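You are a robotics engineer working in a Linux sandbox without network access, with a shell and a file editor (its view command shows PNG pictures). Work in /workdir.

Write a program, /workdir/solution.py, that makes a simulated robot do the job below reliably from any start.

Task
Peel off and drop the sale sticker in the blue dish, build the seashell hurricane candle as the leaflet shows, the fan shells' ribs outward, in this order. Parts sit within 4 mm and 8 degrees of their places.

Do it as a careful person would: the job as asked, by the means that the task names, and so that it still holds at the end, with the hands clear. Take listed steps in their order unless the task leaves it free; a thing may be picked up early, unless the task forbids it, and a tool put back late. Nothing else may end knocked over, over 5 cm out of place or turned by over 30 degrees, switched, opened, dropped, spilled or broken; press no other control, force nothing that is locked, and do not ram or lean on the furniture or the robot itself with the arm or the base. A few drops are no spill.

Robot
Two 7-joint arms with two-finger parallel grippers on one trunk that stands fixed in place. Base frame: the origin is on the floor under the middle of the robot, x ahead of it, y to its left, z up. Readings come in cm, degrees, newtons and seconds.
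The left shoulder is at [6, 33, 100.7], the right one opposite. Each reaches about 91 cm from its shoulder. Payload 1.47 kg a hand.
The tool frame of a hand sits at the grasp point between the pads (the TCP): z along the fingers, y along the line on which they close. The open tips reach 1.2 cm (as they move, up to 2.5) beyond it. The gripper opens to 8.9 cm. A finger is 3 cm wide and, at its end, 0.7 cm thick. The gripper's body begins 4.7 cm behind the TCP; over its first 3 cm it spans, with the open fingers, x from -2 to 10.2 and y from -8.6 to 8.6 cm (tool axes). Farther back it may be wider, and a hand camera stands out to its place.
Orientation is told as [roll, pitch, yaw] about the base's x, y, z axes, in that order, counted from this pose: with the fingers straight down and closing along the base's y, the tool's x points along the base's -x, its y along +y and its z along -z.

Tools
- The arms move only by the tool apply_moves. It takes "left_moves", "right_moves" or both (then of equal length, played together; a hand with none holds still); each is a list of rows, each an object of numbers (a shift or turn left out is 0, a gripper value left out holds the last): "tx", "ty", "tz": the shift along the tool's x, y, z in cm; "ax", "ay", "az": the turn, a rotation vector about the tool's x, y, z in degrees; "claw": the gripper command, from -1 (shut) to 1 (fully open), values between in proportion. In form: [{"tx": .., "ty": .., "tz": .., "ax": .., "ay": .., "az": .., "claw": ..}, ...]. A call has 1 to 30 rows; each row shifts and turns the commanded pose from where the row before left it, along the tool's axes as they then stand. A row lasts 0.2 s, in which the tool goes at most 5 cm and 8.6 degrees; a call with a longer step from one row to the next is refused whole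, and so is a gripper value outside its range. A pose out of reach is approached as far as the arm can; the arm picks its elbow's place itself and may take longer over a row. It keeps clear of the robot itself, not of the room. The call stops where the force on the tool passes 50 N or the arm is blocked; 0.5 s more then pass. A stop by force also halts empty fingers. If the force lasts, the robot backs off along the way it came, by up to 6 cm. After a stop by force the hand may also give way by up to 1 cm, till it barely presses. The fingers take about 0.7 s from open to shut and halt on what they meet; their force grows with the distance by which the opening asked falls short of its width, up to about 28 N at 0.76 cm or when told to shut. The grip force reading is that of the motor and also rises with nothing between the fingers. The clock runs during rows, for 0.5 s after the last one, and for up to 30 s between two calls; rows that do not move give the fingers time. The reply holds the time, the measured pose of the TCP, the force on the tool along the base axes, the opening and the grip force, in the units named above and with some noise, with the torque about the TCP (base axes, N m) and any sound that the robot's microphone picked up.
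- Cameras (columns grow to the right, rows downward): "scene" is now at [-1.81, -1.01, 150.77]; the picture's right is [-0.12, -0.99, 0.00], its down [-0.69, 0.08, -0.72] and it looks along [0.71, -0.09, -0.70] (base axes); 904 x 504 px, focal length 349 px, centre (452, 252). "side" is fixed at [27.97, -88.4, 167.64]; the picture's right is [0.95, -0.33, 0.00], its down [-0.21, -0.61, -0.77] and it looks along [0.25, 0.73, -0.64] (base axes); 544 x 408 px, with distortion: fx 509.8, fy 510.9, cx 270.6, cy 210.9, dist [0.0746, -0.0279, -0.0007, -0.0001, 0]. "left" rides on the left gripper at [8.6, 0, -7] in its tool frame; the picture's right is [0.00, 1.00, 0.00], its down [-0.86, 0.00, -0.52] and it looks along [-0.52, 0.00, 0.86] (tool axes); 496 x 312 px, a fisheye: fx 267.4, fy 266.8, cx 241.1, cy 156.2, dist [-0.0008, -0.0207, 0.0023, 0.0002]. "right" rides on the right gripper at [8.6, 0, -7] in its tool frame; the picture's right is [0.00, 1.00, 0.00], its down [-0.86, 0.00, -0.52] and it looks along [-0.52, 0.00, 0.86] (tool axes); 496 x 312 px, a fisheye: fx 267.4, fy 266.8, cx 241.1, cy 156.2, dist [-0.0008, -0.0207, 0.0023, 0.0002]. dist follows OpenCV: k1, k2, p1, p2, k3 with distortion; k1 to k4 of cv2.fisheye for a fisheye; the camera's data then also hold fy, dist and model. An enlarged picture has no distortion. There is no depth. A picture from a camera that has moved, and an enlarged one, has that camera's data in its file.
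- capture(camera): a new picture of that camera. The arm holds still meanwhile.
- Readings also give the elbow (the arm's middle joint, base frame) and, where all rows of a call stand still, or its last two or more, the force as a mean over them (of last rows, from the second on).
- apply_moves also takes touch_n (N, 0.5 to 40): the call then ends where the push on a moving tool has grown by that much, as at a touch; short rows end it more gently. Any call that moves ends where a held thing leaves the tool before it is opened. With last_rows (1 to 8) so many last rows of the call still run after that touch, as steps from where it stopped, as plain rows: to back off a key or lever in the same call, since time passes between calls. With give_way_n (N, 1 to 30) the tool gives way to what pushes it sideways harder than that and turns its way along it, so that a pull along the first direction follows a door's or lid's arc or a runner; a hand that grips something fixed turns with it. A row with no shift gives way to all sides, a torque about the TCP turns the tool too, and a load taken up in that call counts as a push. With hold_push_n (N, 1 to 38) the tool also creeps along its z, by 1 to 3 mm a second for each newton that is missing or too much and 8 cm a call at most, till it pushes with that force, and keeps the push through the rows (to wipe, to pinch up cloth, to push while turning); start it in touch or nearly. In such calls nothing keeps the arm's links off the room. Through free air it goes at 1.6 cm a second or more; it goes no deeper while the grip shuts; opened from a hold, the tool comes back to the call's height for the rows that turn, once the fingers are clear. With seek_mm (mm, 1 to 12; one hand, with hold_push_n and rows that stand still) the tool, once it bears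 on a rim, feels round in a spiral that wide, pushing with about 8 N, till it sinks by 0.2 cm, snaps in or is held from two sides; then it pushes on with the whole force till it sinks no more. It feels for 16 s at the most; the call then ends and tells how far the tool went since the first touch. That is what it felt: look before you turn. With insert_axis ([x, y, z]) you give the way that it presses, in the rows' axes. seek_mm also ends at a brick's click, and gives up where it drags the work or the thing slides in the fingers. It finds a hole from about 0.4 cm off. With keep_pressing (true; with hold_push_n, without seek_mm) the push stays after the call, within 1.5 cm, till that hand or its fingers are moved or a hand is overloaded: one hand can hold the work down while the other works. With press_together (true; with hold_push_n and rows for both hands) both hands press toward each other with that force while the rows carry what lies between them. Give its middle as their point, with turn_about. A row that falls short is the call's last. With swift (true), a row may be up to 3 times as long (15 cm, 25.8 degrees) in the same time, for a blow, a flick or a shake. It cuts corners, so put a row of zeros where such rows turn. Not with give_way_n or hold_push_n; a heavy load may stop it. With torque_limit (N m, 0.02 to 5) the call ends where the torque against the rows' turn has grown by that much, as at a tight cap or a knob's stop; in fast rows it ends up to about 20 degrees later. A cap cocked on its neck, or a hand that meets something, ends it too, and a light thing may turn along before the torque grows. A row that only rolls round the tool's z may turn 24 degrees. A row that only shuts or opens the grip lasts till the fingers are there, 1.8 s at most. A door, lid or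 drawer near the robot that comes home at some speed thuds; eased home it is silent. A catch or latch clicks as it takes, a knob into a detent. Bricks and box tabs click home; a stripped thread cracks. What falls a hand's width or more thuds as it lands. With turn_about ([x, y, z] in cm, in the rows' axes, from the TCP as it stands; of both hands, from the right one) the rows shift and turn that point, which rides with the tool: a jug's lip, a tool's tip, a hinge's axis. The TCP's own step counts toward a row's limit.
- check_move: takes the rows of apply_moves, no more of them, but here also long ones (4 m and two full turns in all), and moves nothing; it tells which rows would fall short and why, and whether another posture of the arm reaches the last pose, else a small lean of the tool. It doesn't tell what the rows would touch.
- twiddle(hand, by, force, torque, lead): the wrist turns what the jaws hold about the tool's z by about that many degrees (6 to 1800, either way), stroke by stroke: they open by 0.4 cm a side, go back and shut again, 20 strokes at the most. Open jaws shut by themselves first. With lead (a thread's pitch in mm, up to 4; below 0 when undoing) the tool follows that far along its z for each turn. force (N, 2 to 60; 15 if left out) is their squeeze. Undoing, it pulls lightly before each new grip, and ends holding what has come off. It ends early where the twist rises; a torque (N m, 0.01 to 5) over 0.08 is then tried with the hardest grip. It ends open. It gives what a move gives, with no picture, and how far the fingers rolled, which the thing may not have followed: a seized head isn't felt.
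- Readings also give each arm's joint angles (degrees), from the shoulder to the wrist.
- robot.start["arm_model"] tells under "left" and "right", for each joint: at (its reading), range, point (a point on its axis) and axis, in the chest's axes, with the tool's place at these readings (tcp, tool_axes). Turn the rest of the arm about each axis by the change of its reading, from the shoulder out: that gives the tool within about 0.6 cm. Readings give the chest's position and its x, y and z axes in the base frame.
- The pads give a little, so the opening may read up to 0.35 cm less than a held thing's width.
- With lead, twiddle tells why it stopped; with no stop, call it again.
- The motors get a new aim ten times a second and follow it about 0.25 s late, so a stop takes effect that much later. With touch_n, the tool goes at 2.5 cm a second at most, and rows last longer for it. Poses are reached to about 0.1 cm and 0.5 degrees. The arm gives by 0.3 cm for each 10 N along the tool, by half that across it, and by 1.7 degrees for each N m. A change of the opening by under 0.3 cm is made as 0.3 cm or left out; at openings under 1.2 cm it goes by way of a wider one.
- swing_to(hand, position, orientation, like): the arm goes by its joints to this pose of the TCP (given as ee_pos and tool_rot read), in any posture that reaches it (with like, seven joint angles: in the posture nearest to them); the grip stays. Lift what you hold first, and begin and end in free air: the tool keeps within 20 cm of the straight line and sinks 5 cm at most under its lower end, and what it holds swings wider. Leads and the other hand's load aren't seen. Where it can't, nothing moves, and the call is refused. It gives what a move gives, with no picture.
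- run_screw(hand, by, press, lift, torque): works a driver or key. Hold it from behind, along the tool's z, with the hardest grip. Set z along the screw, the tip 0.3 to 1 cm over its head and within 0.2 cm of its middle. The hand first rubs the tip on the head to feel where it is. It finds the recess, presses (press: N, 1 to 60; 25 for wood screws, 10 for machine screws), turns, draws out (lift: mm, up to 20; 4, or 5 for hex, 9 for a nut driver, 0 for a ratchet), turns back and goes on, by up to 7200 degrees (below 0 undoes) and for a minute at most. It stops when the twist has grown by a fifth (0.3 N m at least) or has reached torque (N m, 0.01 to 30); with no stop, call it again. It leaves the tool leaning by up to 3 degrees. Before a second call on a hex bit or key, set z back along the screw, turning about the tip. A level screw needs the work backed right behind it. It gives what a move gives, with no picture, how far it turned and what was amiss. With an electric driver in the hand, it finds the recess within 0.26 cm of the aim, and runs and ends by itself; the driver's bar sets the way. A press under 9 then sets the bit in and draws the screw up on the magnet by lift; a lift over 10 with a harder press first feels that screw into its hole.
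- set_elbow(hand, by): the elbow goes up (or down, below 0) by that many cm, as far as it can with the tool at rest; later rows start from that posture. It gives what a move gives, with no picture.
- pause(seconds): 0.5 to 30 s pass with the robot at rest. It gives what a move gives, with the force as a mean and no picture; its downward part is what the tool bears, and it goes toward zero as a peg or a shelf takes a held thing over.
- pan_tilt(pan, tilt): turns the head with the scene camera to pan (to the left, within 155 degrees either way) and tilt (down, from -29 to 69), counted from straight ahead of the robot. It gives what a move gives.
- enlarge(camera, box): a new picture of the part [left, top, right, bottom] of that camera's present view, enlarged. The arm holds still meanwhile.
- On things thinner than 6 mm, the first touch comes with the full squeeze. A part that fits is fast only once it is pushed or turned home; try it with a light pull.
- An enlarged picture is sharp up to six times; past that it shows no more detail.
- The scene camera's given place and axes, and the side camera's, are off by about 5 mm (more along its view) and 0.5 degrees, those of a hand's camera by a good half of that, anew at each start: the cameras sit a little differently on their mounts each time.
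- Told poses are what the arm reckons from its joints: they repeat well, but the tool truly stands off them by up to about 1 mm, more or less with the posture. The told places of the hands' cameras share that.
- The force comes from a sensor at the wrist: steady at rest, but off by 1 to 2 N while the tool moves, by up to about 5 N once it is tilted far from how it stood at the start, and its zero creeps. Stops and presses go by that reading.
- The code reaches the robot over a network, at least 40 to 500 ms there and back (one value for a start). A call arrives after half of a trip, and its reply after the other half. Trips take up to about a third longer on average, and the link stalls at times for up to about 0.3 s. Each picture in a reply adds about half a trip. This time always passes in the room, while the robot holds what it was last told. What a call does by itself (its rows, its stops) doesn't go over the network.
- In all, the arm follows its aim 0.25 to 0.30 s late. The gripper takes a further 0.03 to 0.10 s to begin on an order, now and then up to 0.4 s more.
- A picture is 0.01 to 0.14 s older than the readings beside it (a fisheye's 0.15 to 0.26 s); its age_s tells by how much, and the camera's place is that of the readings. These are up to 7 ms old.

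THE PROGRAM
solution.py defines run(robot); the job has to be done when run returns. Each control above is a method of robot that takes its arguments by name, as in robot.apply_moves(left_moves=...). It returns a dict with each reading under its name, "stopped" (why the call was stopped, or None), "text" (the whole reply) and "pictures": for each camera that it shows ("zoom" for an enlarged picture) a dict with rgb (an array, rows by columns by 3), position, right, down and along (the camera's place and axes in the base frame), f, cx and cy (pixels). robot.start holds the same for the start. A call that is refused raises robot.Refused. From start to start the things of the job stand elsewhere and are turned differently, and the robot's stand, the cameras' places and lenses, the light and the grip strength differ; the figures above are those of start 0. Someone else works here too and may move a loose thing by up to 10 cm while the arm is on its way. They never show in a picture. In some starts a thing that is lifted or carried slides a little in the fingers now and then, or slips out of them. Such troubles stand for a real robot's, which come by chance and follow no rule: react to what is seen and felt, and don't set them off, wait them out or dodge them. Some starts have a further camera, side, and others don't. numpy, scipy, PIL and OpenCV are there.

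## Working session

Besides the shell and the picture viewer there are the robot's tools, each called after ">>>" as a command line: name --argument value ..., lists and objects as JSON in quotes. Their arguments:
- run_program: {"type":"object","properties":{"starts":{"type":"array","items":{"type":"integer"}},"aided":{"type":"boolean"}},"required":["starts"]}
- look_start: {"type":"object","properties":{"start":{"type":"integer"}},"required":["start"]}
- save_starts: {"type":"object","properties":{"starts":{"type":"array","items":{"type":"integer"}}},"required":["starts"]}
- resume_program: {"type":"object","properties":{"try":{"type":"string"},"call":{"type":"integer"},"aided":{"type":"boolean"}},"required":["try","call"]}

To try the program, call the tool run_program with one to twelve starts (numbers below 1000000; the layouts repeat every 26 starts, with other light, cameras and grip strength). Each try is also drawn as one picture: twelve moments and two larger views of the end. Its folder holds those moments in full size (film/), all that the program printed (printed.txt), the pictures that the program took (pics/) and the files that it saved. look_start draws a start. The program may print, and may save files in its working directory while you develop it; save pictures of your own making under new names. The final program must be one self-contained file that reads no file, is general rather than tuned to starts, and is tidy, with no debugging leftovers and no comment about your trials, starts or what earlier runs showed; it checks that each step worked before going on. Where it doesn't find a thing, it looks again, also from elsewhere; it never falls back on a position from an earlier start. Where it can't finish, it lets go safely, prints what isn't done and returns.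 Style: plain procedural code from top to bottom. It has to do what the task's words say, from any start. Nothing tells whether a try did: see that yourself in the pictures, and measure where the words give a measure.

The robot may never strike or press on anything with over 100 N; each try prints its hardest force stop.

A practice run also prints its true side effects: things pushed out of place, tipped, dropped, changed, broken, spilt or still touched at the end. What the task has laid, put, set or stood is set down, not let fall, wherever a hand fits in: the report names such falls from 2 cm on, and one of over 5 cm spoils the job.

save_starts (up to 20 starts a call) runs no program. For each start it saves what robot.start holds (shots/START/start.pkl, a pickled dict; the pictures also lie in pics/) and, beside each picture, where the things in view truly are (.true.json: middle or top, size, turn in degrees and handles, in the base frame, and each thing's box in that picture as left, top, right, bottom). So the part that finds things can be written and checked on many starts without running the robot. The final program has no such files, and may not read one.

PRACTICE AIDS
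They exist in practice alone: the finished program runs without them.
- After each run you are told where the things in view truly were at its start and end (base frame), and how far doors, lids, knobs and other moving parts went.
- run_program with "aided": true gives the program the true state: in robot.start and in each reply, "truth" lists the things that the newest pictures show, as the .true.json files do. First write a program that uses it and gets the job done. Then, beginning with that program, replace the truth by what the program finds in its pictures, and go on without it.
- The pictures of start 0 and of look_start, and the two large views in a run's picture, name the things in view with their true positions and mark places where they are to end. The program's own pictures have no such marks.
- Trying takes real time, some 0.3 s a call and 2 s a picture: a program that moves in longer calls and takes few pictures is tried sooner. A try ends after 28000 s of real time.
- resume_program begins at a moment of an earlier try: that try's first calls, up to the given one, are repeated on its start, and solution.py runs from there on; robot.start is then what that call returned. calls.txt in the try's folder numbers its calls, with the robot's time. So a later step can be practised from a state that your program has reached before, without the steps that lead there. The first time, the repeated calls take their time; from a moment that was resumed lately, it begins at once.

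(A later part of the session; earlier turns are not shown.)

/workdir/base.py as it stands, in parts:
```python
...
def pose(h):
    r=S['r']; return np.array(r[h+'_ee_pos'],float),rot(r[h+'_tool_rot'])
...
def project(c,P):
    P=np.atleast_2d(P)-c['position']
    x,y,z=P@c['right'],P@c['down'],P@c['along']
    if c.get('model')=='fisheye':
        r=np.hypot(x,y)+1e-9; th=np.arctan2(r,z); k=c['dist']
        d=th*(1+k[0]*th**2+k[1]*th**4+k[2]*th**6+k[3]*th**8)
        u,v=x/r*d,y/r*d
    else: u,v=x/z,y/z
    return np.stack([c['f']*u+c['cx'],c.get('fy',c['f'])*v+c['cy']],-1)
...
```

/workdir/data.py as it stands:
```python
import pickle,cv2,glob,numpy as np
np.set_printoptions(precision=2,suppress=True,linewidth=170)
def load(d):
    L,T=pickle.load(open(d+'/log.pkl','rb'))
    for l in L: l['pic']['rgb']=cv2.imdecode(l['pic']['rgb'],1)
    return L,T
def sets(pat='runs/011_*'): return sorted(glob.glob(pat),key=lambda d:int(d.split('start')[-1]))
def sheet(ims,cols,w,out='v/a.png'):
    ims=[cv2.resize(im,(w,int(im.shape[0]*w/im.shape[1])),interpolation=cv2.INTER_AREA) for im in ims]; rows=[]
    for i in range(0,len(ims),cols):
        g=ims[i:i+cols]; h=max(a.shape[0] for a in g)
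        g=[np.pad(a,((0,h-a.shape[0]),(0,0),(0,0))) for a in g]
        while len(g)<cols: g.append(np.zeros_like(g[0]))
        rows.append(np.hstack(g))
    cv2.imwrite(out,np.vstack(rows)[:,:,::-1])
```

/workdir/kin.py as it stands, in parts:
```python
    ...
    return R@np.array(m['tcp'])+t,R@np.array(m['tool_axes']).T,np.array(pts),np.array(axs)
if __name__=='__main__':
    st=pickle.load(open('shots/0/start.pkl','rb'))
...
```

```bash
cd /workdir
cat > t2.py <<'E'
from data import *
from base import project,rv,dirv,UP
def ortho(p,O,U,W,ur,wr,k=90):
    u,w=np.meshgrid(np.arange(ur[0],ur[1],1/k),np.arange(wr[1],wr[0],-1/k))
    P=np.array(O)+u[...,None]*np.array(U)+w[...,None]*np.array(W)
    q=project(p,P.reshape(-1,3)).reshape(*u.shape,2).astype('float32')
    im=cv2.remap(p['rgb'],q[...,0],q[...,1],cv2.INTER_CUBIC)
    im=(im*(230/np.percentile(im,99))).clip(0,255).astype('uint8')
    for a in np.arange(np.ceil(ur[0]),ur[1],.5):
        X=int((a-ur[0])*k); im[::(3 if a%1==0 else 9),X]=(0,0,255)
    for a in np.arange(np.ceil(wr[0]),wr[1],.5):
        Y=int((wr[1]-a)*k); im[min(Y,len(im)-1),::(3 if a%1==0 else 9)]=(0,0,255)
        if a%1==0: cv2.putText(im,'%d'%a,(2,Y),0,.5,(255,0,0))
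    return im
if __name__=='__main__':
  ims=[]
  for d in sets():
    L,T=load(d)
    seen=[]
    for t in T:
        if 'spiral' in t['name'] and t['tilt']>5 and t['centre'] not in seen: seen.append(t['centre']); print(d,{k:v for k,v in t.items() if k not in('box','name')})
  L,T=load('runs/011_start11')
  t=[t for t in T if 'spiral' in t['name'] and t['tilt']>5][0]
  for l in L:
    if l['tag']=='spiral' and np.allclose(l['P'],t['centre']): ims.append(cv2.resize(l['pic']['rgb'][90:400,90:400],(900,900),interpolation=cv2.INTER_CUBIC)); print(l['pic']['f']/np.linalg.norm(l['pic']['position']-t['centre'])*900/310)
  sheet(ims,2,900)
E
python3 t2.py
```

```text
runs/011_start8 {'centre': [59.8, 10.3, 93.4], 'size': [2.1, 2.0, 5.6], 'yaw': 24.0, 'tilt': 45, 'foot_top_z': [90.5, 96.3]}
runs/011_start8 {'centre': [62.9, 5.9, 92.0], 'size': [2.1, 2.0, 5.6], 'yaw': 91.0, 'tilt': 89, 'foot_top_z': [90.5, 93.5]}
runs/011_start9 {'centre': [65.2, 2.9, 93.3], 'size': [2.1, 2.0, 5.6], 'yaw': -88.0, 'tilt': 47, 'foot_top_z': [90.6, 95.9]}
runs/011_start11 {'centre': [48.8, 30.3, 92.0], 'size': [2.1, 2.0, 5.6], 'yaw': 156.0, 'tilt': 98, 'foot_top_z': [90.3, 93.7]}
runs/011_start12 {'centre': [72.9, 8.7, 92.0], 'size': [2.1, 2.0, 5.6], 'yaw': 90.0, 'tilt': 94, 'foot_top_z': [90.4, 93.6]}
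runs/011_start13 {'centre': [62.5, 31.4, 93.6], 'size': [2.1, 2.0, 5.6], 'yaw': 70.0, 'tilt': 65, 'foot_top_z': [91.2, 96.1]}
runs/011_start16 {'centre': [67.5, 22.6, 93.6], 'size': [2.1, 2.0, 5.6], 'yaw': -90.0, 'tilt': 63, 'foot_top_z': [91.5, 95.8]}
157.9473130370971
157.50901483258653
```

View /workdir/v/a.png

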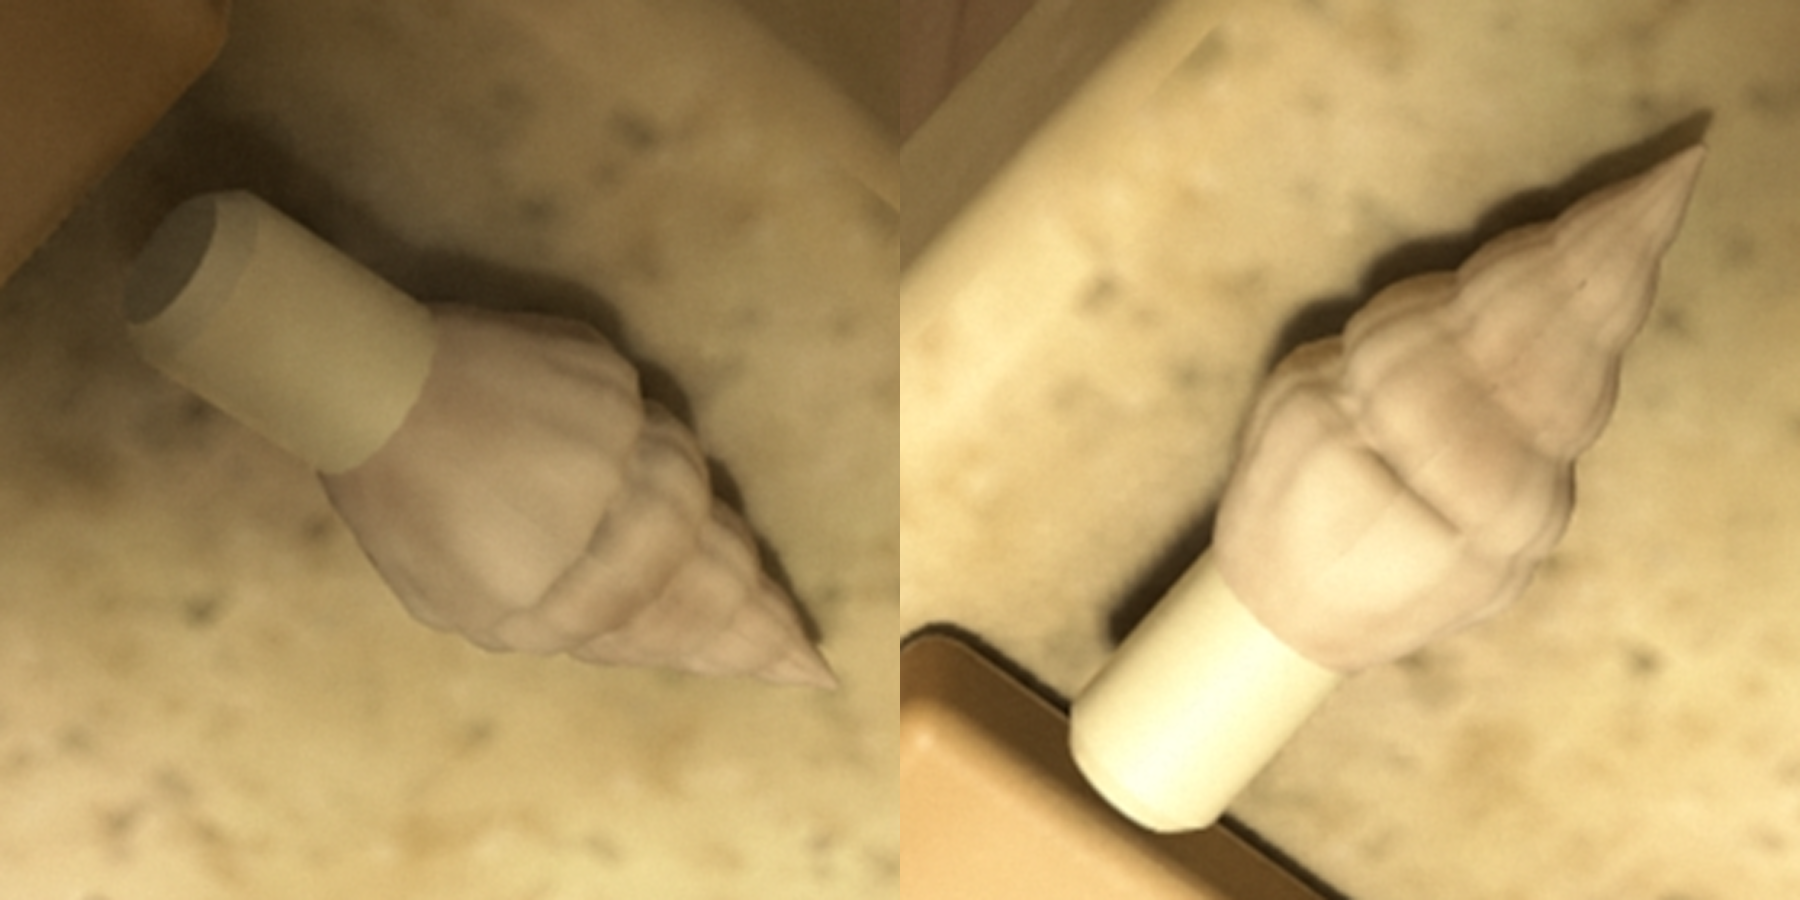

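```bash
cd /workdir; cat > p0_head.py <<'E'
"""Seashell hurricane candle: peel the sticker, then set fans, spirals, glass, candle and chimney.

Lengths are in cm and angles in degrees, in the robot's base frame. A thing is a dict with its kind,
its foot point "p" and its axes "Q" (the third column points from the foot to the top).
"""
import cv2
import numpy as np
from scipy.ndimage import map_coordinates, maximum_filter
from scipy.optimize import least_squares
from scipy.spatial.transform import Rotation

UP = np.array([0.0, 0.0, 1.0])
COUNTER, BOARD, RACK, BED_FLOOR, WAX = 91.0, 92.2, 93.2, 93.4, 94.6
SHOULDER = {"left": np.array([6, 33, 100.7]), "right": np.array([6, -33, 100.7])}
LENS, LENS_AXIS = np.array([8.6, 0, -7]), np.array([-0.517, 0, 0.856])
S = {}


# ---------------------------------------------------------------- geometry

def turn(vector):
    return Rotation.from_rotvec(np.radians(vector)).as_matrix()


def yawed(angle):
    return turn(np.multiply.outer(angle, UP))


def heading(angle):
    return yawed(angle)[..., 0]


def azimuth(v):
    return np.degrees(np.arctan2(v[..., 1], v[..., 0]))


def wrap(angle, period=360):
    return (angle + period / 2) % period - period / 2


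def length(v):
    return np.linalg.norm(v, axis=-1)


def unit(v):
    return v / (length(v)[..., None] + 1e-9)


def tilt_of(Q):
    return np.degrees(np.arccos(np.clip(Q[..., 2, 2], -1, 1)))


def leaning(towards, tilt):
    return yawed(towards) @ turn(np.multiply.outer(tilt, [0, 1, 0]))


def grid(*ranges):
    return np.stack(np.meshgrid(*ranges, indexing="ij"), -1).reshape(-1, len(ranges))


def span(middle, half, step):
    return middle + step * np.arange(-int(half / step), int(half / step) + 1)

E
cat > p1_shapes.py <<'E'

# ---------------------------------------------------------------- outlines of the things
# An outline is rows of (point, tangent) in the thing's own axes; the tangent's length is its weight.

def circle(x, y, z, r, n):
    u = heading(np.arange(n) * 360 / n)
    return np.hstack([u * r + [x, y, z], np.cross(UP, u) * 6.28 * r / n])


def polyline(corners, step):
    rows = []
    for a, b in zip(np.array(corners[:-1], float), np.array(corners[1:], float)):
        n = max(1, round(length(b - a) / step))
        rows += [np.r_[a + (b - a) * (i + 0.5) / n, (b - a) / n] for i in range(n)]
    return np.array(rows)


def rectangle(x0, x1, y0, y1, z, step):
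    return polyline([(x0, y0, z), (x1, y0, z), (x1, y1, z), (x0, y1, z), (x0, y0, z)], step)


def wire(*parts):
    rows = np.vstack(parts)
    return lambda eye: (rows[None, :, :3], rows[None, :, 3:])


def lathe(profile, step, creases=(), belly=None):
    """Outline of a solid of revolution, given as (radius, height) corners, for eyes in its own axes."""
    sides = polyline([(r, 0, h) for r, h in profile], step)
    sides = np.repeat(sides[abs(sides[:, 5]) > 1e-6], 2, axis=0)
    hand = np.resize([1, -1], len(sides))
    rings = []
    for i in range(1, len(profile) - 1):
        (r0, h0), (r, h), (r1, h1) = profile[i - 1:i + 2]
        n = max(6, round(6.28 * r / step))
        rings += [(r, h, 6.28 * (k + 0.5) / n, 6.28 * r / n, h - h0, r0 - r, h1 - h, r - r1, i in creases) for k in range(n)]
    r, h, angle, arc, out0, up0, out1, up1, crease = np.array(rings).T

    def outline(eye):
        v = unit(eye - [0, 0, profile[-1][1] / 2])
        across, along, phase = length(v[:, :2])[:, None] + 1e-6, v[:, 2:], np.arctan2(v[:, 1:2], v[:, :1])
        c = sides[:, 3] / sides[:, 5] * along / across
        a = np.hstack([hand * np.arccos(np.clip(c, -1, 1)), np.broadcast_to(angle, (len(v), len(r)))]) + phase
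        front0, front1 = out0 * across * np.cos(angle) + up0 * along > 0, out1 * across * np.cos(angle) + up1 * along > 0
        shown = np.hstack([abs(c) < 1, np.where(crease > 0, front0 | front1, front0 ^ front1)])
        x, y, radius = np.cos(a), np.sin(a), np.r_[sides[:, 0], r]
        P = np.stack([x * radius, y * radius, np.broadcast_to(np.r_[sides[:, 2], h], a.shape)], -1)
        flare, around = np.r_[sides[:, 3], 0 * r], np.r_[0 * hand, arc]
        T = np.stack([x * flare - y * around, y * flare + x * around, np.broadcast_to(np.r_[sides[:, 5], 0 * r], a.shape)], -1)
        if belly:
            d = [0, 0, belly[1]] - P
            depth = np.einsum("nki,ni->nk", d, v)
            shown &= (depth < 0.6) | ((d * d).sum(-1) - depth ** 2 > belly[0] ** 2)
        return P, T * shown[..., None]
    return outline


def bed_outline():
    parts = [circle(0, 0, 1.2, 5.81, 72), circle(0, 0, 1.2, 2.86, 36)]
    for k in range(4):
        parts.append(circle(*heading(45 + 90 * k)[:2] * 4.545, 1.2, 0.655, 12))
        slot = rectangle(4.085, 5.005, -0.855, 0.855, 1.2, 0.4)
        parts.append((slot.reshape(-1, 3) @ yawed(90 * k).T).reshape(-1, 6))
    return wire(*parts)


RACK_HOLES = [np.array([1.5, 12.7 + 5.6 * k, 0]) for k in range(4)]
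OUTLINE = {
    "bed": bed_outline(),
    "board": wire(rectangle(-11.2, 11.2, -32.9, 32.9, 0, 2) * [1, 1, 1, .3, .3, .3], rectangle(-1.3, 10.3, 9.7, 32.5, 1, 1.5) * [1, 1, 1, .4, .4, .4],
                  *[circle(x, y, 1, 0.72, 12) for x, y, _ in RACK_HOLES]),
    "spiral": lathe([(0, 0), (0.57, 0.12), (0.58, 1.6), (1.02, 2.6), (0.92, 3.3), (0, 5.6)], 0.4, creases=(2,), belly=(0.95, 2.8)),
    "candle": lathe([(0, 0), (2.25, 0), (2.25, 7.4), (0, 7.4)], 0.6),
    "glass": wire(circle(0, 0, 6.2, 2.68, 40)),
    "chimney": wire(circle(0, 0, 12, 6.25, 80)),
}

E
cat > p2_vision.py <<'E'

# ---------------------------------------------------------------- pictures and outline matching

def camera_pose(view, correction=None):
    c = S["correction"][view["camera"]] if correction is None else correction
    axes = np.array([view["right"], view["down"], view["along"]]).T
    return view["position"] + axes @ c[:3], axes @ turn(c[3:])


def pixels(view, points, correction=None):
    eye, axes = camera_pose(view, correction)
    q = (points - eye) @ axes
    return view["f"] * q[..., :2] / q[..., 2:] + [view["cx"], view["cy"]]


def on_level(view, uv, z):
    """Where the rays through pixels meet the level z."""
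    eye, axes = camera_pose(view)
    ray = np.concatenate([(uv - [view["cx"], view["cy"]]) / view["f"], np.ones_like(uv[..., :1])], -1) @ axes.T
    return eye + ray * (z - eye[2]) / ray[..., 2:]


def scale_of(view):
    return view["f"] / length(view["aim"] - view["position"])


def colours(view):
    """Log brightness and two log colour ratios (red to green, green to blue), which shadows change little."""
    if "colours" not in view:
        log = np.log(cv2.GaussianBlur(view["rgb"].astype(np.float32), (0, 0), max(0.8, 0.025 * scale_of(view))) + 8)
        view["colours"] = log @ np.float32([[.3, 1, 0], [.6, -1, 1], [.1, 0, -1]])
    return view["colours"]


def edge_map(view, blur):
    """Edge direction as a doubled angle; its size is near 1 on a clean edge and near 0 on grain."""
    if blur not in view:
        image = colours(view) * np.float32([1, 5, 3.5])
        gx, gy = cv2.Sobel(image, -1, 1, 0), cv2.Sobel(image, -1, 0, 1)
        tensor = np.dstack([(gx * gx - gy * gy).sum(2), (2 * gx * gy).sum(2), (gx * gx + gy * gy).sum(2)])
        tensor = cv2.GaussianBlur(tensor, (0, 0), max(0.6, blur * scale_of(view)))
        view[blur] = (tensor[..., 0] + 1j * tensor[..., 1]) / (tensor[..., 2] + 1.5 * np.median(tensor[..., 2]))
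    return view[blur]


def projected(kind, view, p, Q, correction=None):
    """Outline points and tangents as complex pixels, and the points in the base frame, for a batch of poses."""
    eye, axes = camera_pose(view, correction)
    P, T = OUTLINE[kind](np.einsum("ni,nij->nj", eye - p, Q))
    M = np.swapaxes(Q, 1, 2) @ axes
    X, D = P @ M + ((p - eye) @ axes)[:, None], T @ M
    u = (X[..., 0] + 1j * X[..., 1]) / X[..., 2]
    return view["f"] * u + view["cx"] + 1j * view["cy"], D[..., 0] + 1j * D[..., 1] - u * D[..., 2]


def usable(view, u):
    rows, cols = view["rgb"].shape[:2]
    i, j = np.rint(u.imag).astype(int), np.rint(u.real).astype(int)
    inside = (i > 1) & (i < rows - 2) & (j > 1) & (j < cols - 2)
    i, j = i * inside, j * inside
    return i, j, inside & ~view["hidden"][i, j]


def agreement(kind, views, p, Q, blur):
    """How well the outline lies on edges at each pose, from about 0 (chance) to 1."""
    total, weight = np.zeros(len(p)), np.zeros(len(p))
    for view in views:
        for a in range(0, len(p), 1000):
            u, t = projected(kind, view, p[a:a + 1000], Q[a:a + 1000])
            i, j, ok = usable(view, u)
            size = abs(t)
            total[a:a + 1000] -= ((edge_map(view, blur)[i, j] * np.conj(t * t)).real * ok / (size + 1e-6)).sum(1)
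            weight[a:a + 1000] += (size * (0.35 + 0.65 * ok)).sum(1)
    return total / weight


def settle(thing, views, shift, twist, blurs=(0.15, 0.15, 0.08, 0.08, 0.04, 0.04, 0.04, 0.04)):
    """Improves a pose by trying poses round it; shift and twist give the first spread on each base axis."""
    kind, middle = thing["kind"], MIDDLE[thing["kind"]] * UP
    centre, mean, spread = thing["p"] + thing["Q"] @ middle, np.zeros(6), np.diag(np.r_[shift, twist] ** 2.0)
    noise = np.random.default_rng(0)
    for blur in blurs:
        trial = np.vstack([mean, noise.multivariate_normal(mean, spread, 300)])
        Q = turn(trial[:, 3:]) @ thing["Q"]
        p = centre + trial[:, :3] - Q @ middle
        score = agreement(kind, views, p, Q, blur)
        best = trial[np.argsort(-score)[:20]]
        mean, spread = best.mean(0), 0.9 * np.cov(best.T) + 0.15 * spread
    Q = turn(mean[3:]) @ thing["Q"]
    p = centre + mean[:3] - Q @ middle
    return dict(thing, p=p, Q=Q, score=agreement(kind, views, p[None], Q[None], blurs[-1])[0])


def peaks(kind, views, p, Q, blur, count=1, apart=1.5):
    """The best of many poses, no two of them at the same place."""
    score = agreement(kind, views, p, Q, blur)
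    centres, found = p + Q[:, :, 2] * MIDDLE[kind], []
    for _ in range(count):
        k = score.argmax()
        found.append(dict(kind=kind, p=p[k], Q=Q[k], score=score[k]))
        score = np.where(length((centres - centres[k])[:, :2]) < apart, -1, score)
    return found


def standing(x, y, z, yaw=(0,)):
    poses = grid(x, y, z, yaw)
    return poses[:, :3], yawed(poses[:, 3])


def wax_edges(view, bed, reach):
    """For each point of the bed's outline, the nearest step from bright wax to dark, within reach (cm)."""
    u, t = (a[0] for a in projected("bed", view, bed["p"][None], bed["Q"][None]))
    normal = 1j * t / abs(t) * np.where(np.arange(len(u)) < 72, 1, -1)
    steps = np.linspace(-1, 1, 41) * max(3, reach * scale_of(view))
    line = u[:, None] + normal[:, None] * steps
    fall = -np.gradient(map_coordinates(colours(view)[..., 0], [line.imag, line.real], order=1), axis=1)
    top = fall.max(1, keepdims=True)
    near = np.clip(fall - 0.6 * top, 0, None) * (abs(steps - steps[fall.argmax(1)][:, None]) < 2.5)
    edge = u + normal * (near @ steps) / (near.sum(1) + 1e-9)
    return edge, normal * (usable(view, u)[2] & (top[:, 0] > 0.25 * np.median(top)))


def fit_bed(bed, views, cameras=()):
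    """Fits the bed to the edges of its wax, and with it the mounting of the cameras named."""
    trust = np.concatenate([[]] + [[.5, .5, .5, .5, .5, .5] if c == "scene" else [.3] * 6 for c in cameras])
    x = np.concatenate([bed["p"][:2], [azimuth(bed["Q"][:, 0])]] + [S["correction"][c] for c in cameras])

    def misses(x):
        p, Q, own = np.r_[x[:2], BED_FLOOR][None], yawed(x[2])[None], dict(zip(cameras, x[3:].reshape(-1, 6)))
        gaps = [((projected("bed", v, p, Q, own.get(v["camera"]))[0][0] - edge) * np.conj(normal)).real / scale_of(v) / 0.02
                for v, (edge, normal) in zip(views, edges)]
        return np.concatenate(gaps + [x[3:] / trust])

    for reach in (0.7, 0.4, 0.2, 0.1) if cameras else (0.25, 0.12, 0.1):
        edges = [wax_edges(v, bed, reach) for v in views]
        x = least_squares(misses, x, loss="soft_l1" if reach > 0.3 else "cauchy", max_nfev=25).x
        bed = dict(bed, p=np.r_[x[:2], BED_FLOOR], Q=yawed(x[2]))
        S["correction"].update(zip(cameras, x[3:].reshape(-1, 6)))
    used = np.concatenate([normal for _, normal in edges]) != 0
    return dict(bed, score=np.mean(abs(misses(x)[:len(used)][used]) < 2))


MIDDLE = {"bed": 1.2, "board": 0, "spiral": 2.8, "candle": 3.75, "glass": 6.2, "chimney": 12, "fan": 2.6}
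E
cat > vis.py <<'E'
import time
for f in('p0_head.py','p1_shapes.py','p2_vision.py'): exec(open('/workdir/'+f).read())
from data import load,sets,sheet
def mk(l):
    v=dict(l['pic']); v['camera']=l['hand']; v['tag']=l['tag']; v['pose']=l['pose']
    v['aim']=np.array(l['P']) if l['P'] is not None else None
    if v['aim'] is None:
        S.setdefault('correction',{c:np.zeros(6) for c in('left','right','scene')}); h,w=v['rgb'].shape[:2]; v['aim']=on_level(v,np.array([w/2,h/2]),94)
    v['hidden']=np.zeros(v['rgb'].shape[:2],bool); return v
def draw(v,ths,gain=True,k=1):
    im=v['rgb'].astype(float)
    if gain: im=im*(240/np.percentile(im,98))
    im=cv2.resize(im.clip(0,255).astype('uint8'),None,fx=k,fy=k,interpolation=cv2.INTER_CUBIC)
    for t in ths:
        u,T=projected(t['kind'],v,t['p'][None],t['Q'][None])
        for a,b in zip(u[0],T[0]):
            if abs(b)>1e-3 and abs(a)<3000:
                b=b*scale_of(v)*.3; a=(a+.5+.5j)*k-.5-.5j; b*=k
                cv2.line(im,(int((a-b).real*8),int((a-b).imag*8)),(int((a+b).real*8),int((a+b).imag*8)),(0,60,255),1,cv2.LINE_AA,3)
        if 'score' in t:
            c=pixels(v,t['p'])*k
            if abs(c).max()<3000: cv2.putText(im,'%.2f'%t['score'],(int(c[0]),int(c[1])+12),0,.45,(255,0,0),1)
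    return im
def tr(T,name):
    out=[]
    for t in T:
        if name in t['name'] and 'size' in t and all(np.linalg.norm(np.array(t['centre'])-o['centre'])>.5 for o in out): out.append(t)
    return out
E
cat > t3.py <<'E'
from vis import *
import pickle
ims=[];cal={}
for d in sets():
    S['correction']={c:np.zeros(6) for c in('left','right','scene')}
    L,T=load(d); V=[mk(l) for l in L if l['tag']!='fingers']; by=lambda *tags:[v for v in V if v['tag'] in tags]
    t0=time.time()
    bed=peaks('bed',by('scene'),*standing(span(54,14,.4),span(-5,25,.4),[BED_FLOOR]),.3)[0]; s0=bed['score']
    bed=peaks('bed',by('sbed'),*standing(span(bed['p'][0],.6,.2),span(bed['p'][1],.6,.2),[BED_FLOOR],span(0,45,3)),.1)[0]
    bed=fit_bed(bed,by('sbed')); t1=time.time()
    b0=bed
    hv=by('bed'); 
    B=[settle(b0,[v],[.6,.6,0],[0,0,1.5]) for v in hv+by('sbed')]
    print(np.array([np.r_[b['p'][:2]-tr(T,'wax bed')[0]['centre'][:2],b['score']] for b in B]).ravel())
    bed=dict(bed,p=np.mean([b['p'] for b in B[:-1]],0))
    for v,b in zip(hv+by('sbed'),B):
        S['correction'][v['camera']][:3]+=camera_pose(v)[1].T@(bed['p']-b['p'])/(1 if v['camera']=='scene' else 2)
    bed=fit_bed(bed,hv+by('sbed'),('left','right','scene')); t2=time.time()
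    t=tr(T,'wax bed')[0]
    print(d,'%.2f %.2f'%(s0,b0['score']),b0['p'][:2]-t['centre'][:2],bed['p'][:2]-t['centre'][:2],'%.1f'%wrap(azimuth(bed['Q'][:,0])-t['yaw'],90),'%.2f'%bed['score'],'time %.1f %.1f'%(t1-t0,t2-t1),*S['correction'].values())
    bd=peaks('board',by('sleft','sright'),*standing(span(54,10,.3),span(-5,16,.3),[BOARD],span(0,6,1.5)),.2)[0]; bd=settle(bd,by('sleft','sright'),[.3,.3,0],[0,0,.7])
    print('  board',bd['p'],azimuth(bd['Q'][:,0]).round(1),bd['score'].round(2),[ (t['centre'],t['yaw']) for t in tr(T,'board')],'%.1f'%(time.time()-t2))
    cal[d]=(dict(S['correction']),bed,bd)
    if len(ims)<4: ims+=[draw(v,[bed,bd]) for v in by('sleft','sright')]
pickle.dump(cal,open('cal.pkl','wb')); sheet(ims,2,904)
E
python3 t3.py
```

```text
[ 0.16  0.05  0.72 -0.11 -0.16  0.88  0.15 -0.09  0.61 -0.24  0.02  0.66 -0.02 -0.28  0.98]
runs/011_start8 0.68 0.99 [-0.01 -0.29] [ 0.12 -0.18] -0.0 0.83 time 0.2 0.7 [-0.15  0.24  0.69 -0.08 -0.07  0.2 ] [-0.34  0.1   0.63  0.19  0.25  0.16] [-0.1  -0.15 -0.25 -0.04 -0.02 -0.21]
  board [ 48.78 -11.5   92.2 ] -0.1 0.27 [([48.8, -11.0, 92.1], -90.0)] 1.3
[-0.26  0.16  0.96 -0.09 -0.17  0.98 -0.    0.13  0.93 -0.11  0.11  0.92 -0.33 -0.39  0.97]
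runs/011_start9 0.59 0.58 [-0.32 -0.39] [-0.02  0.07] 0.6 0.98 time 0.2 0.6 [ 0.04  0.11  0.28  0.16 -0.18 -0.01] [0.01 0.32 0.27 0.27 0.04 0.1 ] [-0.    0.03  1.2   0.14 -0.4   0.36]
  board [ 53.7  -11.26  92.2 ] -0.4 0.22 [([53.8, -11.0, 92.1], -90.0)] 1.3
[-0.05 -0.01  0.65  0.07 -0.04  0.84  0.4   0.02  0.66 -0.03  0.26  0.83  1.08  0.09  0.94]
runs/011_start11 0.67 0.29 [1.03 0.09] [0.05 0.01] -0.2 0.82 time 0.2 0.8 [-0.2   0.09  0.49  0.22 -0.14  0.34] [0.03 0.14 0.64 0.21 0.04 0.06] [ 0.06 -0.3   0.52 -0.66  0.05  0.38]
  board [58.7 -6.4 92.2] -0.9 0.26 [([58.8, -6.0, 92.1], -90.0)] 1.2
[-0.02 -0.16  0.67  0.16  0.03  0.76 -0.09  0.04  0.94  0.03  0.11  0.93 -0.32 -0.33  0.96]
runs/011_start12 0.67 0.47 [-0.33 -0.31] [-0.    0.03] -0.0 0.86 time 0.2 0.6 [ 0.11  0.07  0.21  0.15 -0.09  0.07] [ 0.25  0.11  0.6   0.46 -0.24 -0.21] [-0.27 -0.2   1.21  0.01 -0.14  0.09]
  board [ 58.79 -16.28  92.2 ] -0.3 0.26 [] 1.2
[ 0.21  0.17  0.81 -0.11  0.21  0.88  0.08 -0.08  0.95  0.28  0.01  0.95 -0.34 -0.48  0.94]
runs/011_start13 0.65 0.67 [-0.33 -0.49] [0.06 0.03] 0.2 0.85 time 0.2 0.6 [ 0.25 -0.45  0.07 -0.68 -0.55 -0.02] [-0.13 -0.18  0.43 -0.09 -0.08 -0.15] [-0.25 -0.05  0.98  0.15 -0.21 -0.1 ]
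  board [48.67 -1.32 92.2 ] 0.3 0.2 [([48.8, -1.0, 92.1], -90.0)] 1.2
[ 0.01 -0.11  0.91  0.03 -0.02  0.96  0.1  -0.4   0.95  0.15 -0.05  0.94  0.01  0.67  0.97]
runs/011_start16 0.68 0.70 [0.01 0.66] [-0.04 -0.18] -0.5 0.81 time 0.2 0.7 [-0.12 -0.18 -0.09  0.03  0.01  0.27] [-0.45  0.33 -0.08  0.94  0.94  0.93] [-0.35 -0.13  0.71 -0.07  0.86 -0.04]
  board [53.68 -6.52 92.2 ] -1.0 0.27 [([53.8, -6.0, 92.1], -90.0)] 1.3
```

View /workdir/v/a.png

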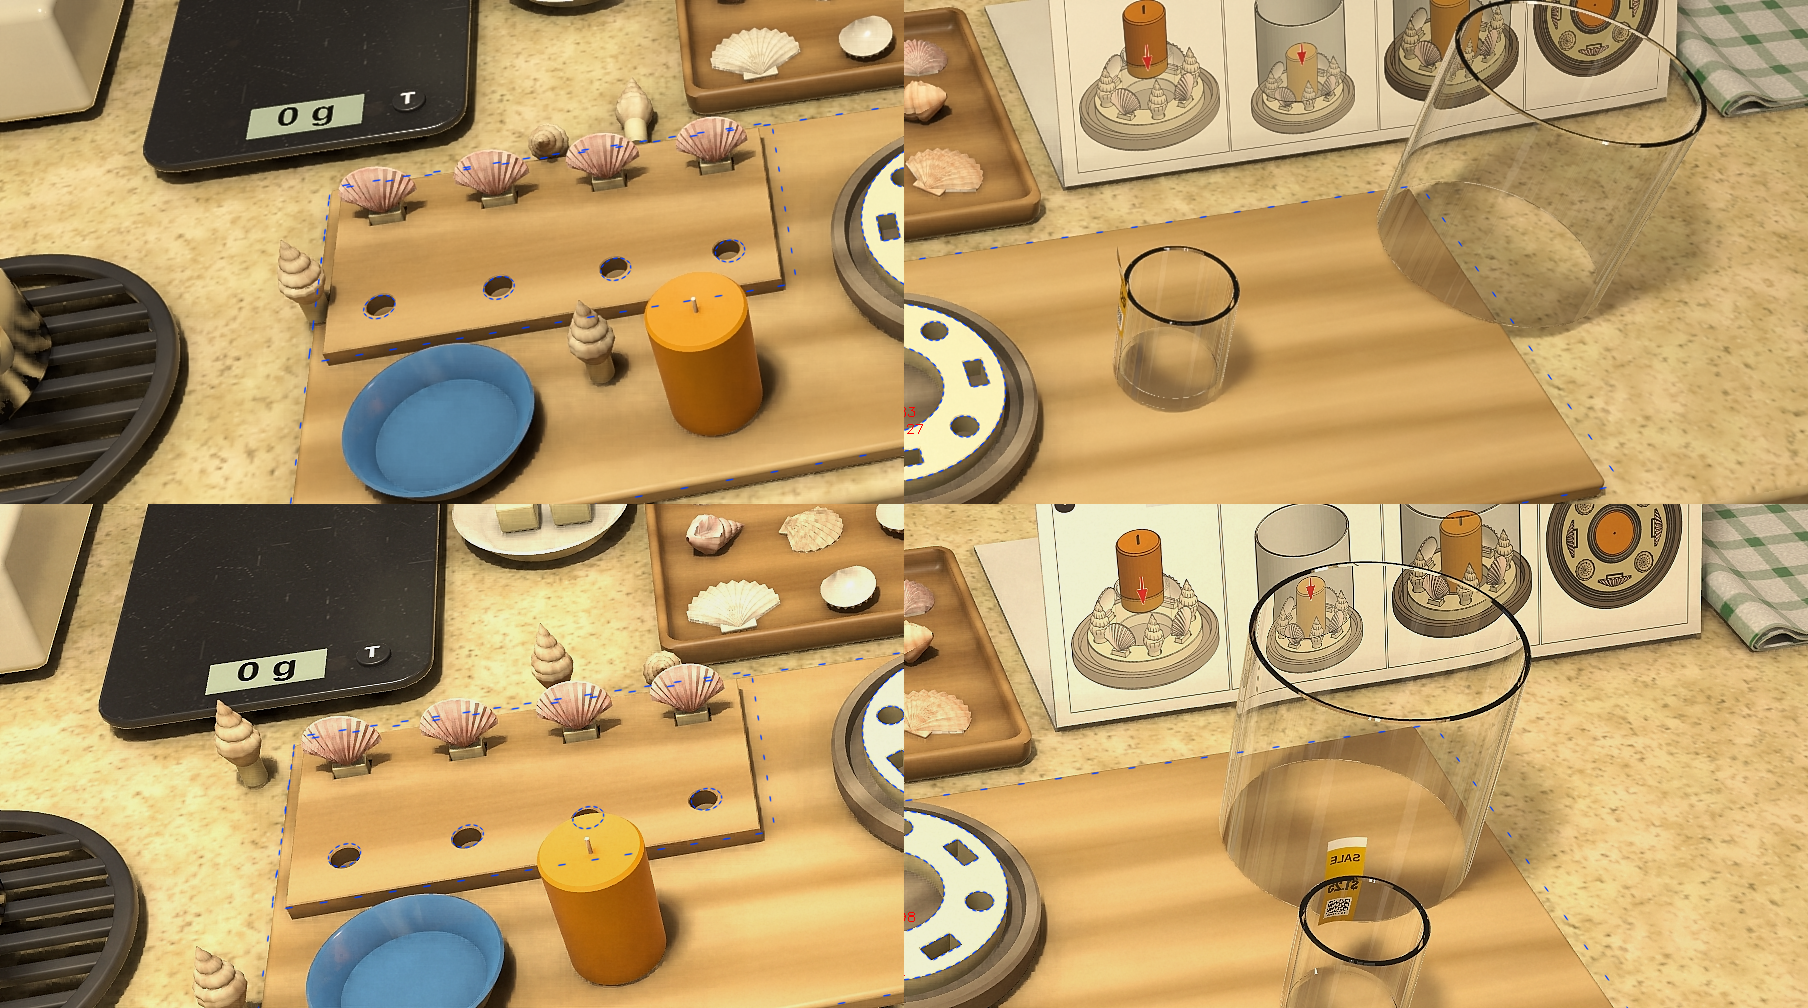

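```bash
cd /workdir; sed -i 's/fall = -np.gradient(map_coordinates(colours(view)\[..., 0\], /fall = -np.gradient(map_coordinates(np.exp(colours(view)[..., 0]), /; s/, max_nfev=25).x/, x_scale="jac", max_nfev=40).x/' p2_vision.py; python3 t3.py | grep runs
cat > t4.py <<'E'
from vis import *
import pickle
cal=pickle.load(open('cal.pkl','rb'))
def ortho(v,O,U,W,ur,wr,k=90,g=1):
    u,w=np.meshgrid(np.arange(ur[0],ur[1],1/k),np.arange(wr[1],wr[0],-1/k))
    q=pixels(v,np.array(O)+u[...,None]*np.array(U)+w[...,None]*np.array(W)).astype('float32')
    im=cv2.remap(v['rgb'],q[...,0],q[...,1],cv2.INTER_CUBIC)
    im=(im*(230/np.percentile(im,99))).clip(0,255).astype('uint8')
    for a in np.arange(np.ceil(ur[0]),ur[1],g):
        X=int(round((a-ur[0])*k)); im[::(3 if a%(2*g)==0 else 9),X]=(0,0,255)
        if a%(2*g)==0: cv2.putText(im,'%d'%a,(X,12),0,.45,(255,0,0))
    for a in np.arange(np.ceil(wr[0]),wr[1],g):
        Y=int(round((wr[1]-a)*k)); im[min(Y,len(im)-1),::(3 if a%(2*g)==0 else 9)]=(0,0,255)
        if a%(2*g)==0: cv2.putText(im,'%d'%a,(2,Y),0,.45,(255,0,0))
    return im
if __name__=='__main__':
  ims=[]
  for d in('runs/011_start11','runs/011_start9'):
    S['correction'],bed,bd=cal[d]; L,T=load(d); V=[mk(l) for l in L if l['tag']!='fingers']; c=tr(T,'board')[0]['centre']
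    v=[v for v in V if v['tag']=='sleft'][0]
    ims.append(ortho(v,[c[0],c[1],93.2],[0,1,0],[-1,0,0],(8,35),(-13,3),34))
    v=[v for v in V if v['tag']=='region'][0]
    ims.append(ortho(v,[c[0],c[1],93.2],[0,1,0],[-1,0,0],(8,35),(-13,3),34))
  sheet(ims,2,918)
E
python3 t4.py
```

```text
runs/011_start8 0.68 0.99 [-0.01 -0.29] [ 0.12 -0.18] -0.3 0.86 time 0.2 0.7 [-0.01  0.14  0.56  0.17 -0.08 -0.12] [-0.29  0.1   0.61  0.18  0.12  0.42] [-0.31 -0.09 -0.3  -0.    0.14 -0.02]
runs/011_start9 0.59 0.61 [-0.34 -0.36] [-0.02  0.07] 0.5 0.99 time 0.2 0.6 [ 0.07  0.14  0.25  0.21 -0.23  0.04] [0.01 0.3  0.25 0.22 0.05 0.13] [-0.05  0.04  1.13  0.15 -0.37  0.42]
runs/011_start11 0.67 0.45 [1.1  0.05] [0.03 0.04] -0.4 0.86 time 0.2 0.6 [-0.1  -0.03  0.52 -0.04 -0.28  0.44] [ 0.06  0.06  0.6   0.07 -0.    0.27] [-0.07 -0.17  0.43 -0.59  0.11  0.53]
runs/011_start12 0.67 0.56 [-0.33 -0.35] [-0.    0.03] 0.1 0.87 time 0.2 0.6 [ 0.09  0.06  0.2   0.13 -0.05  0.  ] [ 0.21  0.1   0.58  0.44 -0.15 -0.27] [-0.12 -0.17  1.14  0.04 -0.24  0.03]
runs/011_start13 0.65 0.80 [-0.33 -0.48] [0.05 0.02] 0.2 0.86 time 0.2 0.6 [ 0.02 -0.26  0.06 -0.14  0.01  0.22] [-0.12 -0.22  0.41 -0.16 -0.12 -0.13] [-0.22  0.03  0.89  0.21 -0.24 -0.08]
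runs/011_start16 0.68 0.70 [-0.    0.66] [-0.04 -0.19] -0.5 0.82 time 0.2 0.6 [-0.12 -0.18 -0.12  0.01 -0.    0.24] [-0.45  0.2  -0.06  0.65  0.93  0.96] [-0.3  -0.07  0.64 -0.02  0.83 -0.04]
```

View /workdir/v/a.png

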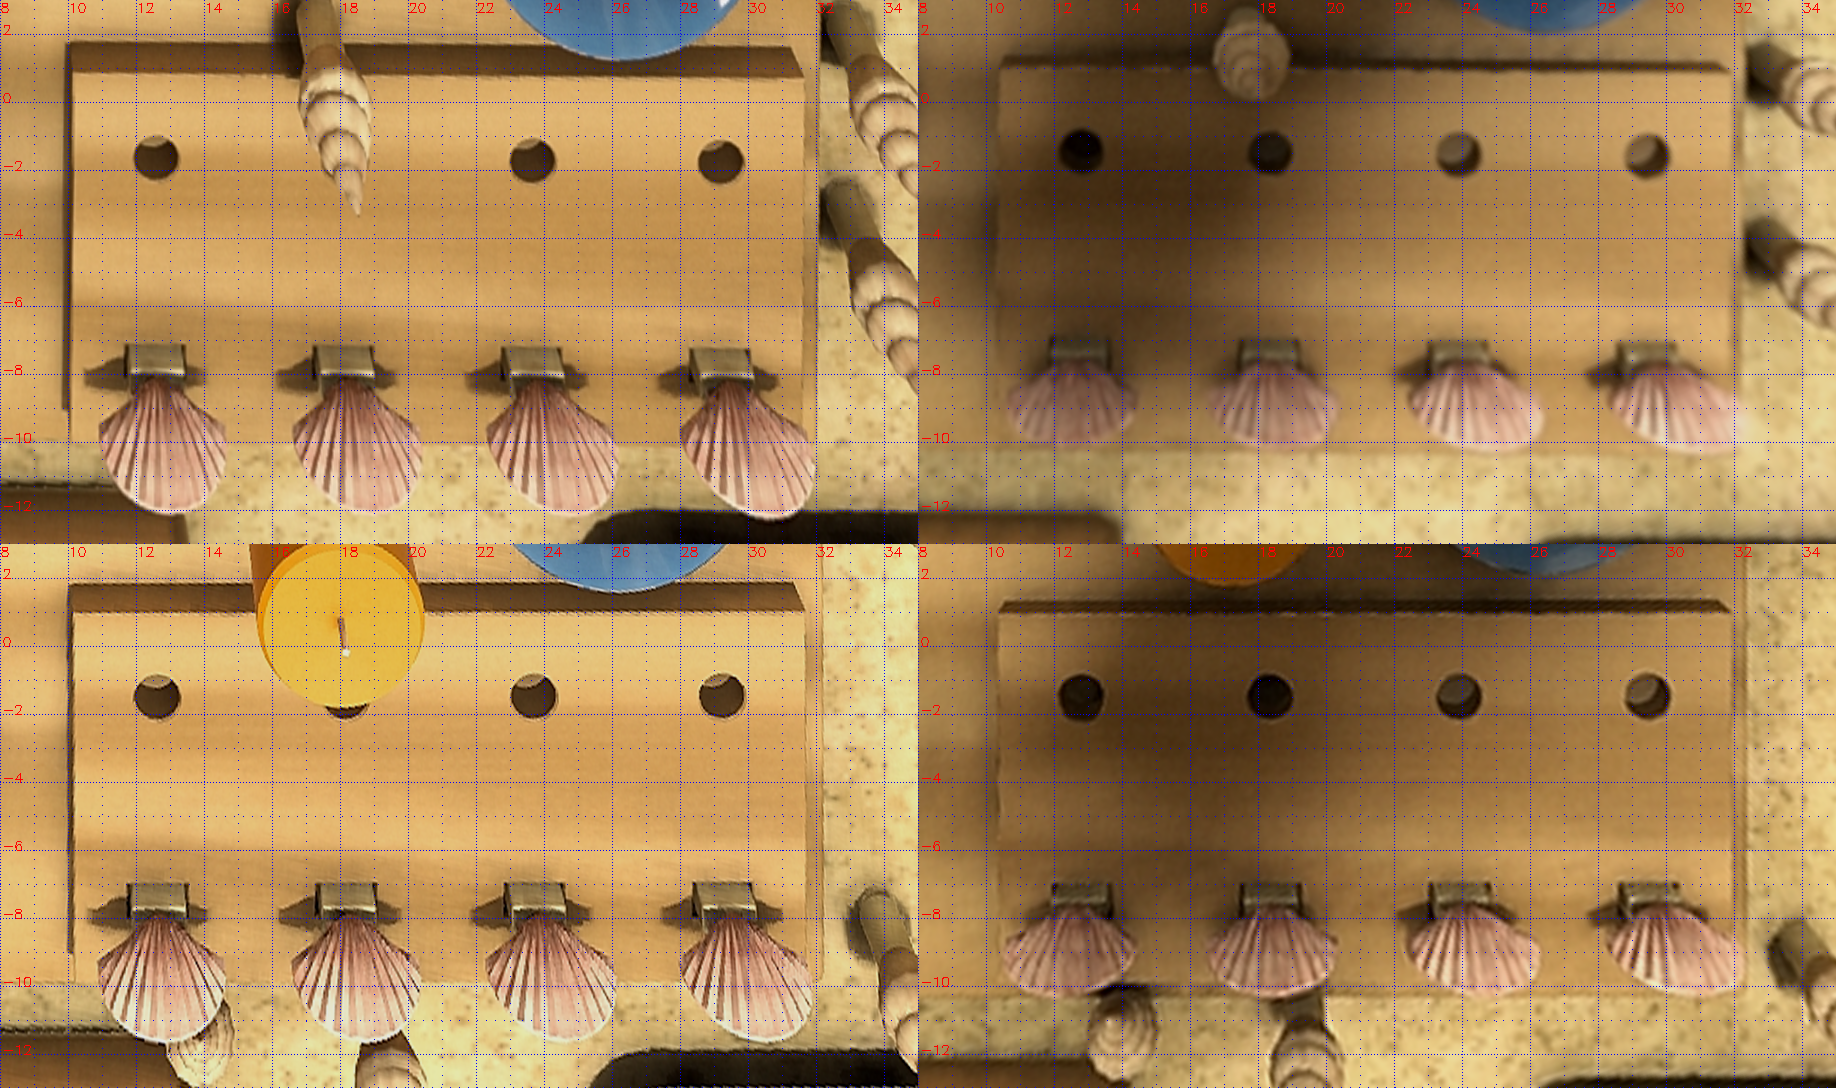

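```bash
cd /workdir; sed -i 's/1.2, 5.81, 72/1.2, 5.89, 72/; s/1.2, 2.86, 36/1.2, 2.9, 36/; s/\* 4.545, 1.2, 0.655, 12/* 4.6, 1.2, 0.66, 12/; s/rectangle(4.085, 5.005, -0.855, 0.855, 1.2, 0.4)/rectangle(4.135, 5.065, -0.865, 0.865, 1.2, 0.4)/; s/rectangle(-1.3, 10.3, 9.7, 32.5, 1, 1.5)/polyline([(9, 10.3, 1), (-1, 10.3, 1), (-1, 31.9, 1), (9, 31.9, 1)], 1.5)/; s/circle(x, y, 1, 0.72, 12)/circle(x, y, 1, 0.66, 12)/' p1_shapes.py
python3 - <<'E'
s=open('/workdir/t3.py').read()
s=s.replace("    print(np.array([np.r_[b['p'][:2]-tr(T,'wax bed')[0]['centre'][:2],b['score']] for b in B]).ravel())\n","")
s=s.replace("    bd=peaks","    print('   views',*[np.r_[b['p'][:2]-bed['p'][:2],azimuth(b['Q'][:,0])-azimuth(bed['Q'][:,0]),b['score']] for b in [fit_bed(bed,[v]) for v in hv+by('sbed')]])\n    bd=peaks")
open('/workdir/t3.py','w').write(s)
E
python3 t3.py; python3 - <<'E'
import sys; sys.path.insert(0,'/workdir')
import os; os.chdir('/workdir')
from vis import *
import pickle
cal=pickle.load(open('cal.pkl','rb')); d='runs/011_start16'
S['correction'],bed,bd=cal[d]; L,T=load(d)
sheet([draw(mk(l),[bed]) for l in L if l['tag']=='bed'],4,470)
E
```

```text
runs/011_start8 0.68 0.41 [ 0.03 -0.26] [ 0.12 -0.18] -0.3 0.86 time 0.2 0.7 [-0.01  0.13  0.26  0.16 -0.08 -0.11] [-0.3   0.1   0.3   0.19  0.13  0.45] [-0.29 -0.12 -1.32 -0.    0.15  0.  ]
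   views [ 0.   0.  -0.1  1. ] [ 0.   -0.    0.07  1.  ] [-0.   -0.    0.01  0.99] [-0.25  0.16  0.56  0.99] [-0.  0.  0.  1.]
  board [ 48.87 -11.15  92.2 ] -0.5 0.49 [([48.8, -11.0, 92.1], -90.0)] 1.3
runs/011_start9 0.60 0.98 [-0.32 -0.39] [-0.02  0.07] 0.5 0.99 time 0.2 0.6 [ 0.07  0.15 -0.09  0.22 -0.23  0.04] [ 0.01  0.29 -0.07  0.2   0.03  0.13] [-0.02  0.08  0.07  0.14 -0.37  0.43]
   views [ 0.    0.02 -0.05  1.  ] [ 0.01 -0.    0.03  1.  ] [-0.01 -0.02 -0.02  0.98] [-0.02  0.    0.03  0.99] [0. 0. 0. 1.]
  board [ 53.75 -10.9   92.2 ] -0.0 0.36 [([53.8, -11.0, 92.1], -90.0)] 1.2
runs/011_start11 0.68 0.84 [1.06 0.09] [0.03 0.03] -0.4 0.86 time 0.2 0.6 [-0.1  -0.03  0.18 -0.03 -0.29  0.46] [ 0.07  0.06  0.29  0.07 -0.01  0.29] [-0.06 -0.09 -0.66 -0.58  0.12  0.55]
   views [-0.01  0.   -0.08  0.99] [0.   0.01 0.07 1.  ] [ 0.12 -0.01 -0.17  0.79] [-0.   -0.01  0.    1.  ] [ 0. -0.  0.  1.]
  board [58.74 -5.92 92.2 ] -0.6 0.47 [([58.8, -6.0, 92.1], -90.0)] 1.3
runs/011_start12 0.68 1.00 [-0.32 -0.32] [0.   0.03] 0.1 0.87 time 0.2 0.6 [ 0.1   0.06 -0.17  0.13 -0.06  0.  ] [ 0.21  0.11  0.27  0.45 -0.14 -0.27] [-0.08 -0.1   0.05  0.04 -0.24  0.03]
   views [ 0.01 -0.01 -0.06  0.99] [-0.   -0.01  0.04  1.  ] [-0.01  0.01 -0.02  0.99] [0.03 0.14 0.01 1.  ] [ 0. -0. -0.  1.]
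  board [ 58.74 -15.9   92.2 ] -0.0 0.47 [] 1.2
runs/011_start13 0.65 0.96 [-0.32 -0.49] [0.05 0.02] 0.2 0.86 time 0.2 0.6 [ 0.02 -0.26 -0.25 -0.13  0.02  0.24] [-0.12 -0.22  0.1  -0.16 -0.12 -0.12] [-0.22  0.   -0.1   0.21 -0.23 -0.08]
   views [-0.01 -0.01 -0.04  0.99] [-0.01  0.01  0.03  1.  ] [ 0.03  0.11 -0.12  0.97] [ 0.01 -0.01 -0.02  1.  ] [ 0. -0. -0.  1.]
  board [48.84 -0.94 92.2 ] 0.2 0.4 [([48.8, -1.0, 92.1], -90.0)] 1.2
runs/011_start16 0.69 0.85 [0.02 0.66] [-0.04 -0.18] -0.5 0.82 time 0.2 0.6 [-0.11 -0.19 -0.44  0.01 -0.01  0.24] [-0.45  0.2  -0.39  0.64  0.91  0.95] [-0.28 -0.05 -0.4  -0.02  0.82 -0.04]
   views [-0.02  0.02 -0.02  0.69] [0.11 0.08 0.15 0.67] [ 0.01 -0.01 -0.06  0.99] [-0.01 -0.01  0.07  0.99] [ 0. -0.  0.  1.]
  board [53.7  -6.16 92.2 ] -0.6 0.46 [([53.8, -6.0, 92.1], -90.0)] 1.2
```

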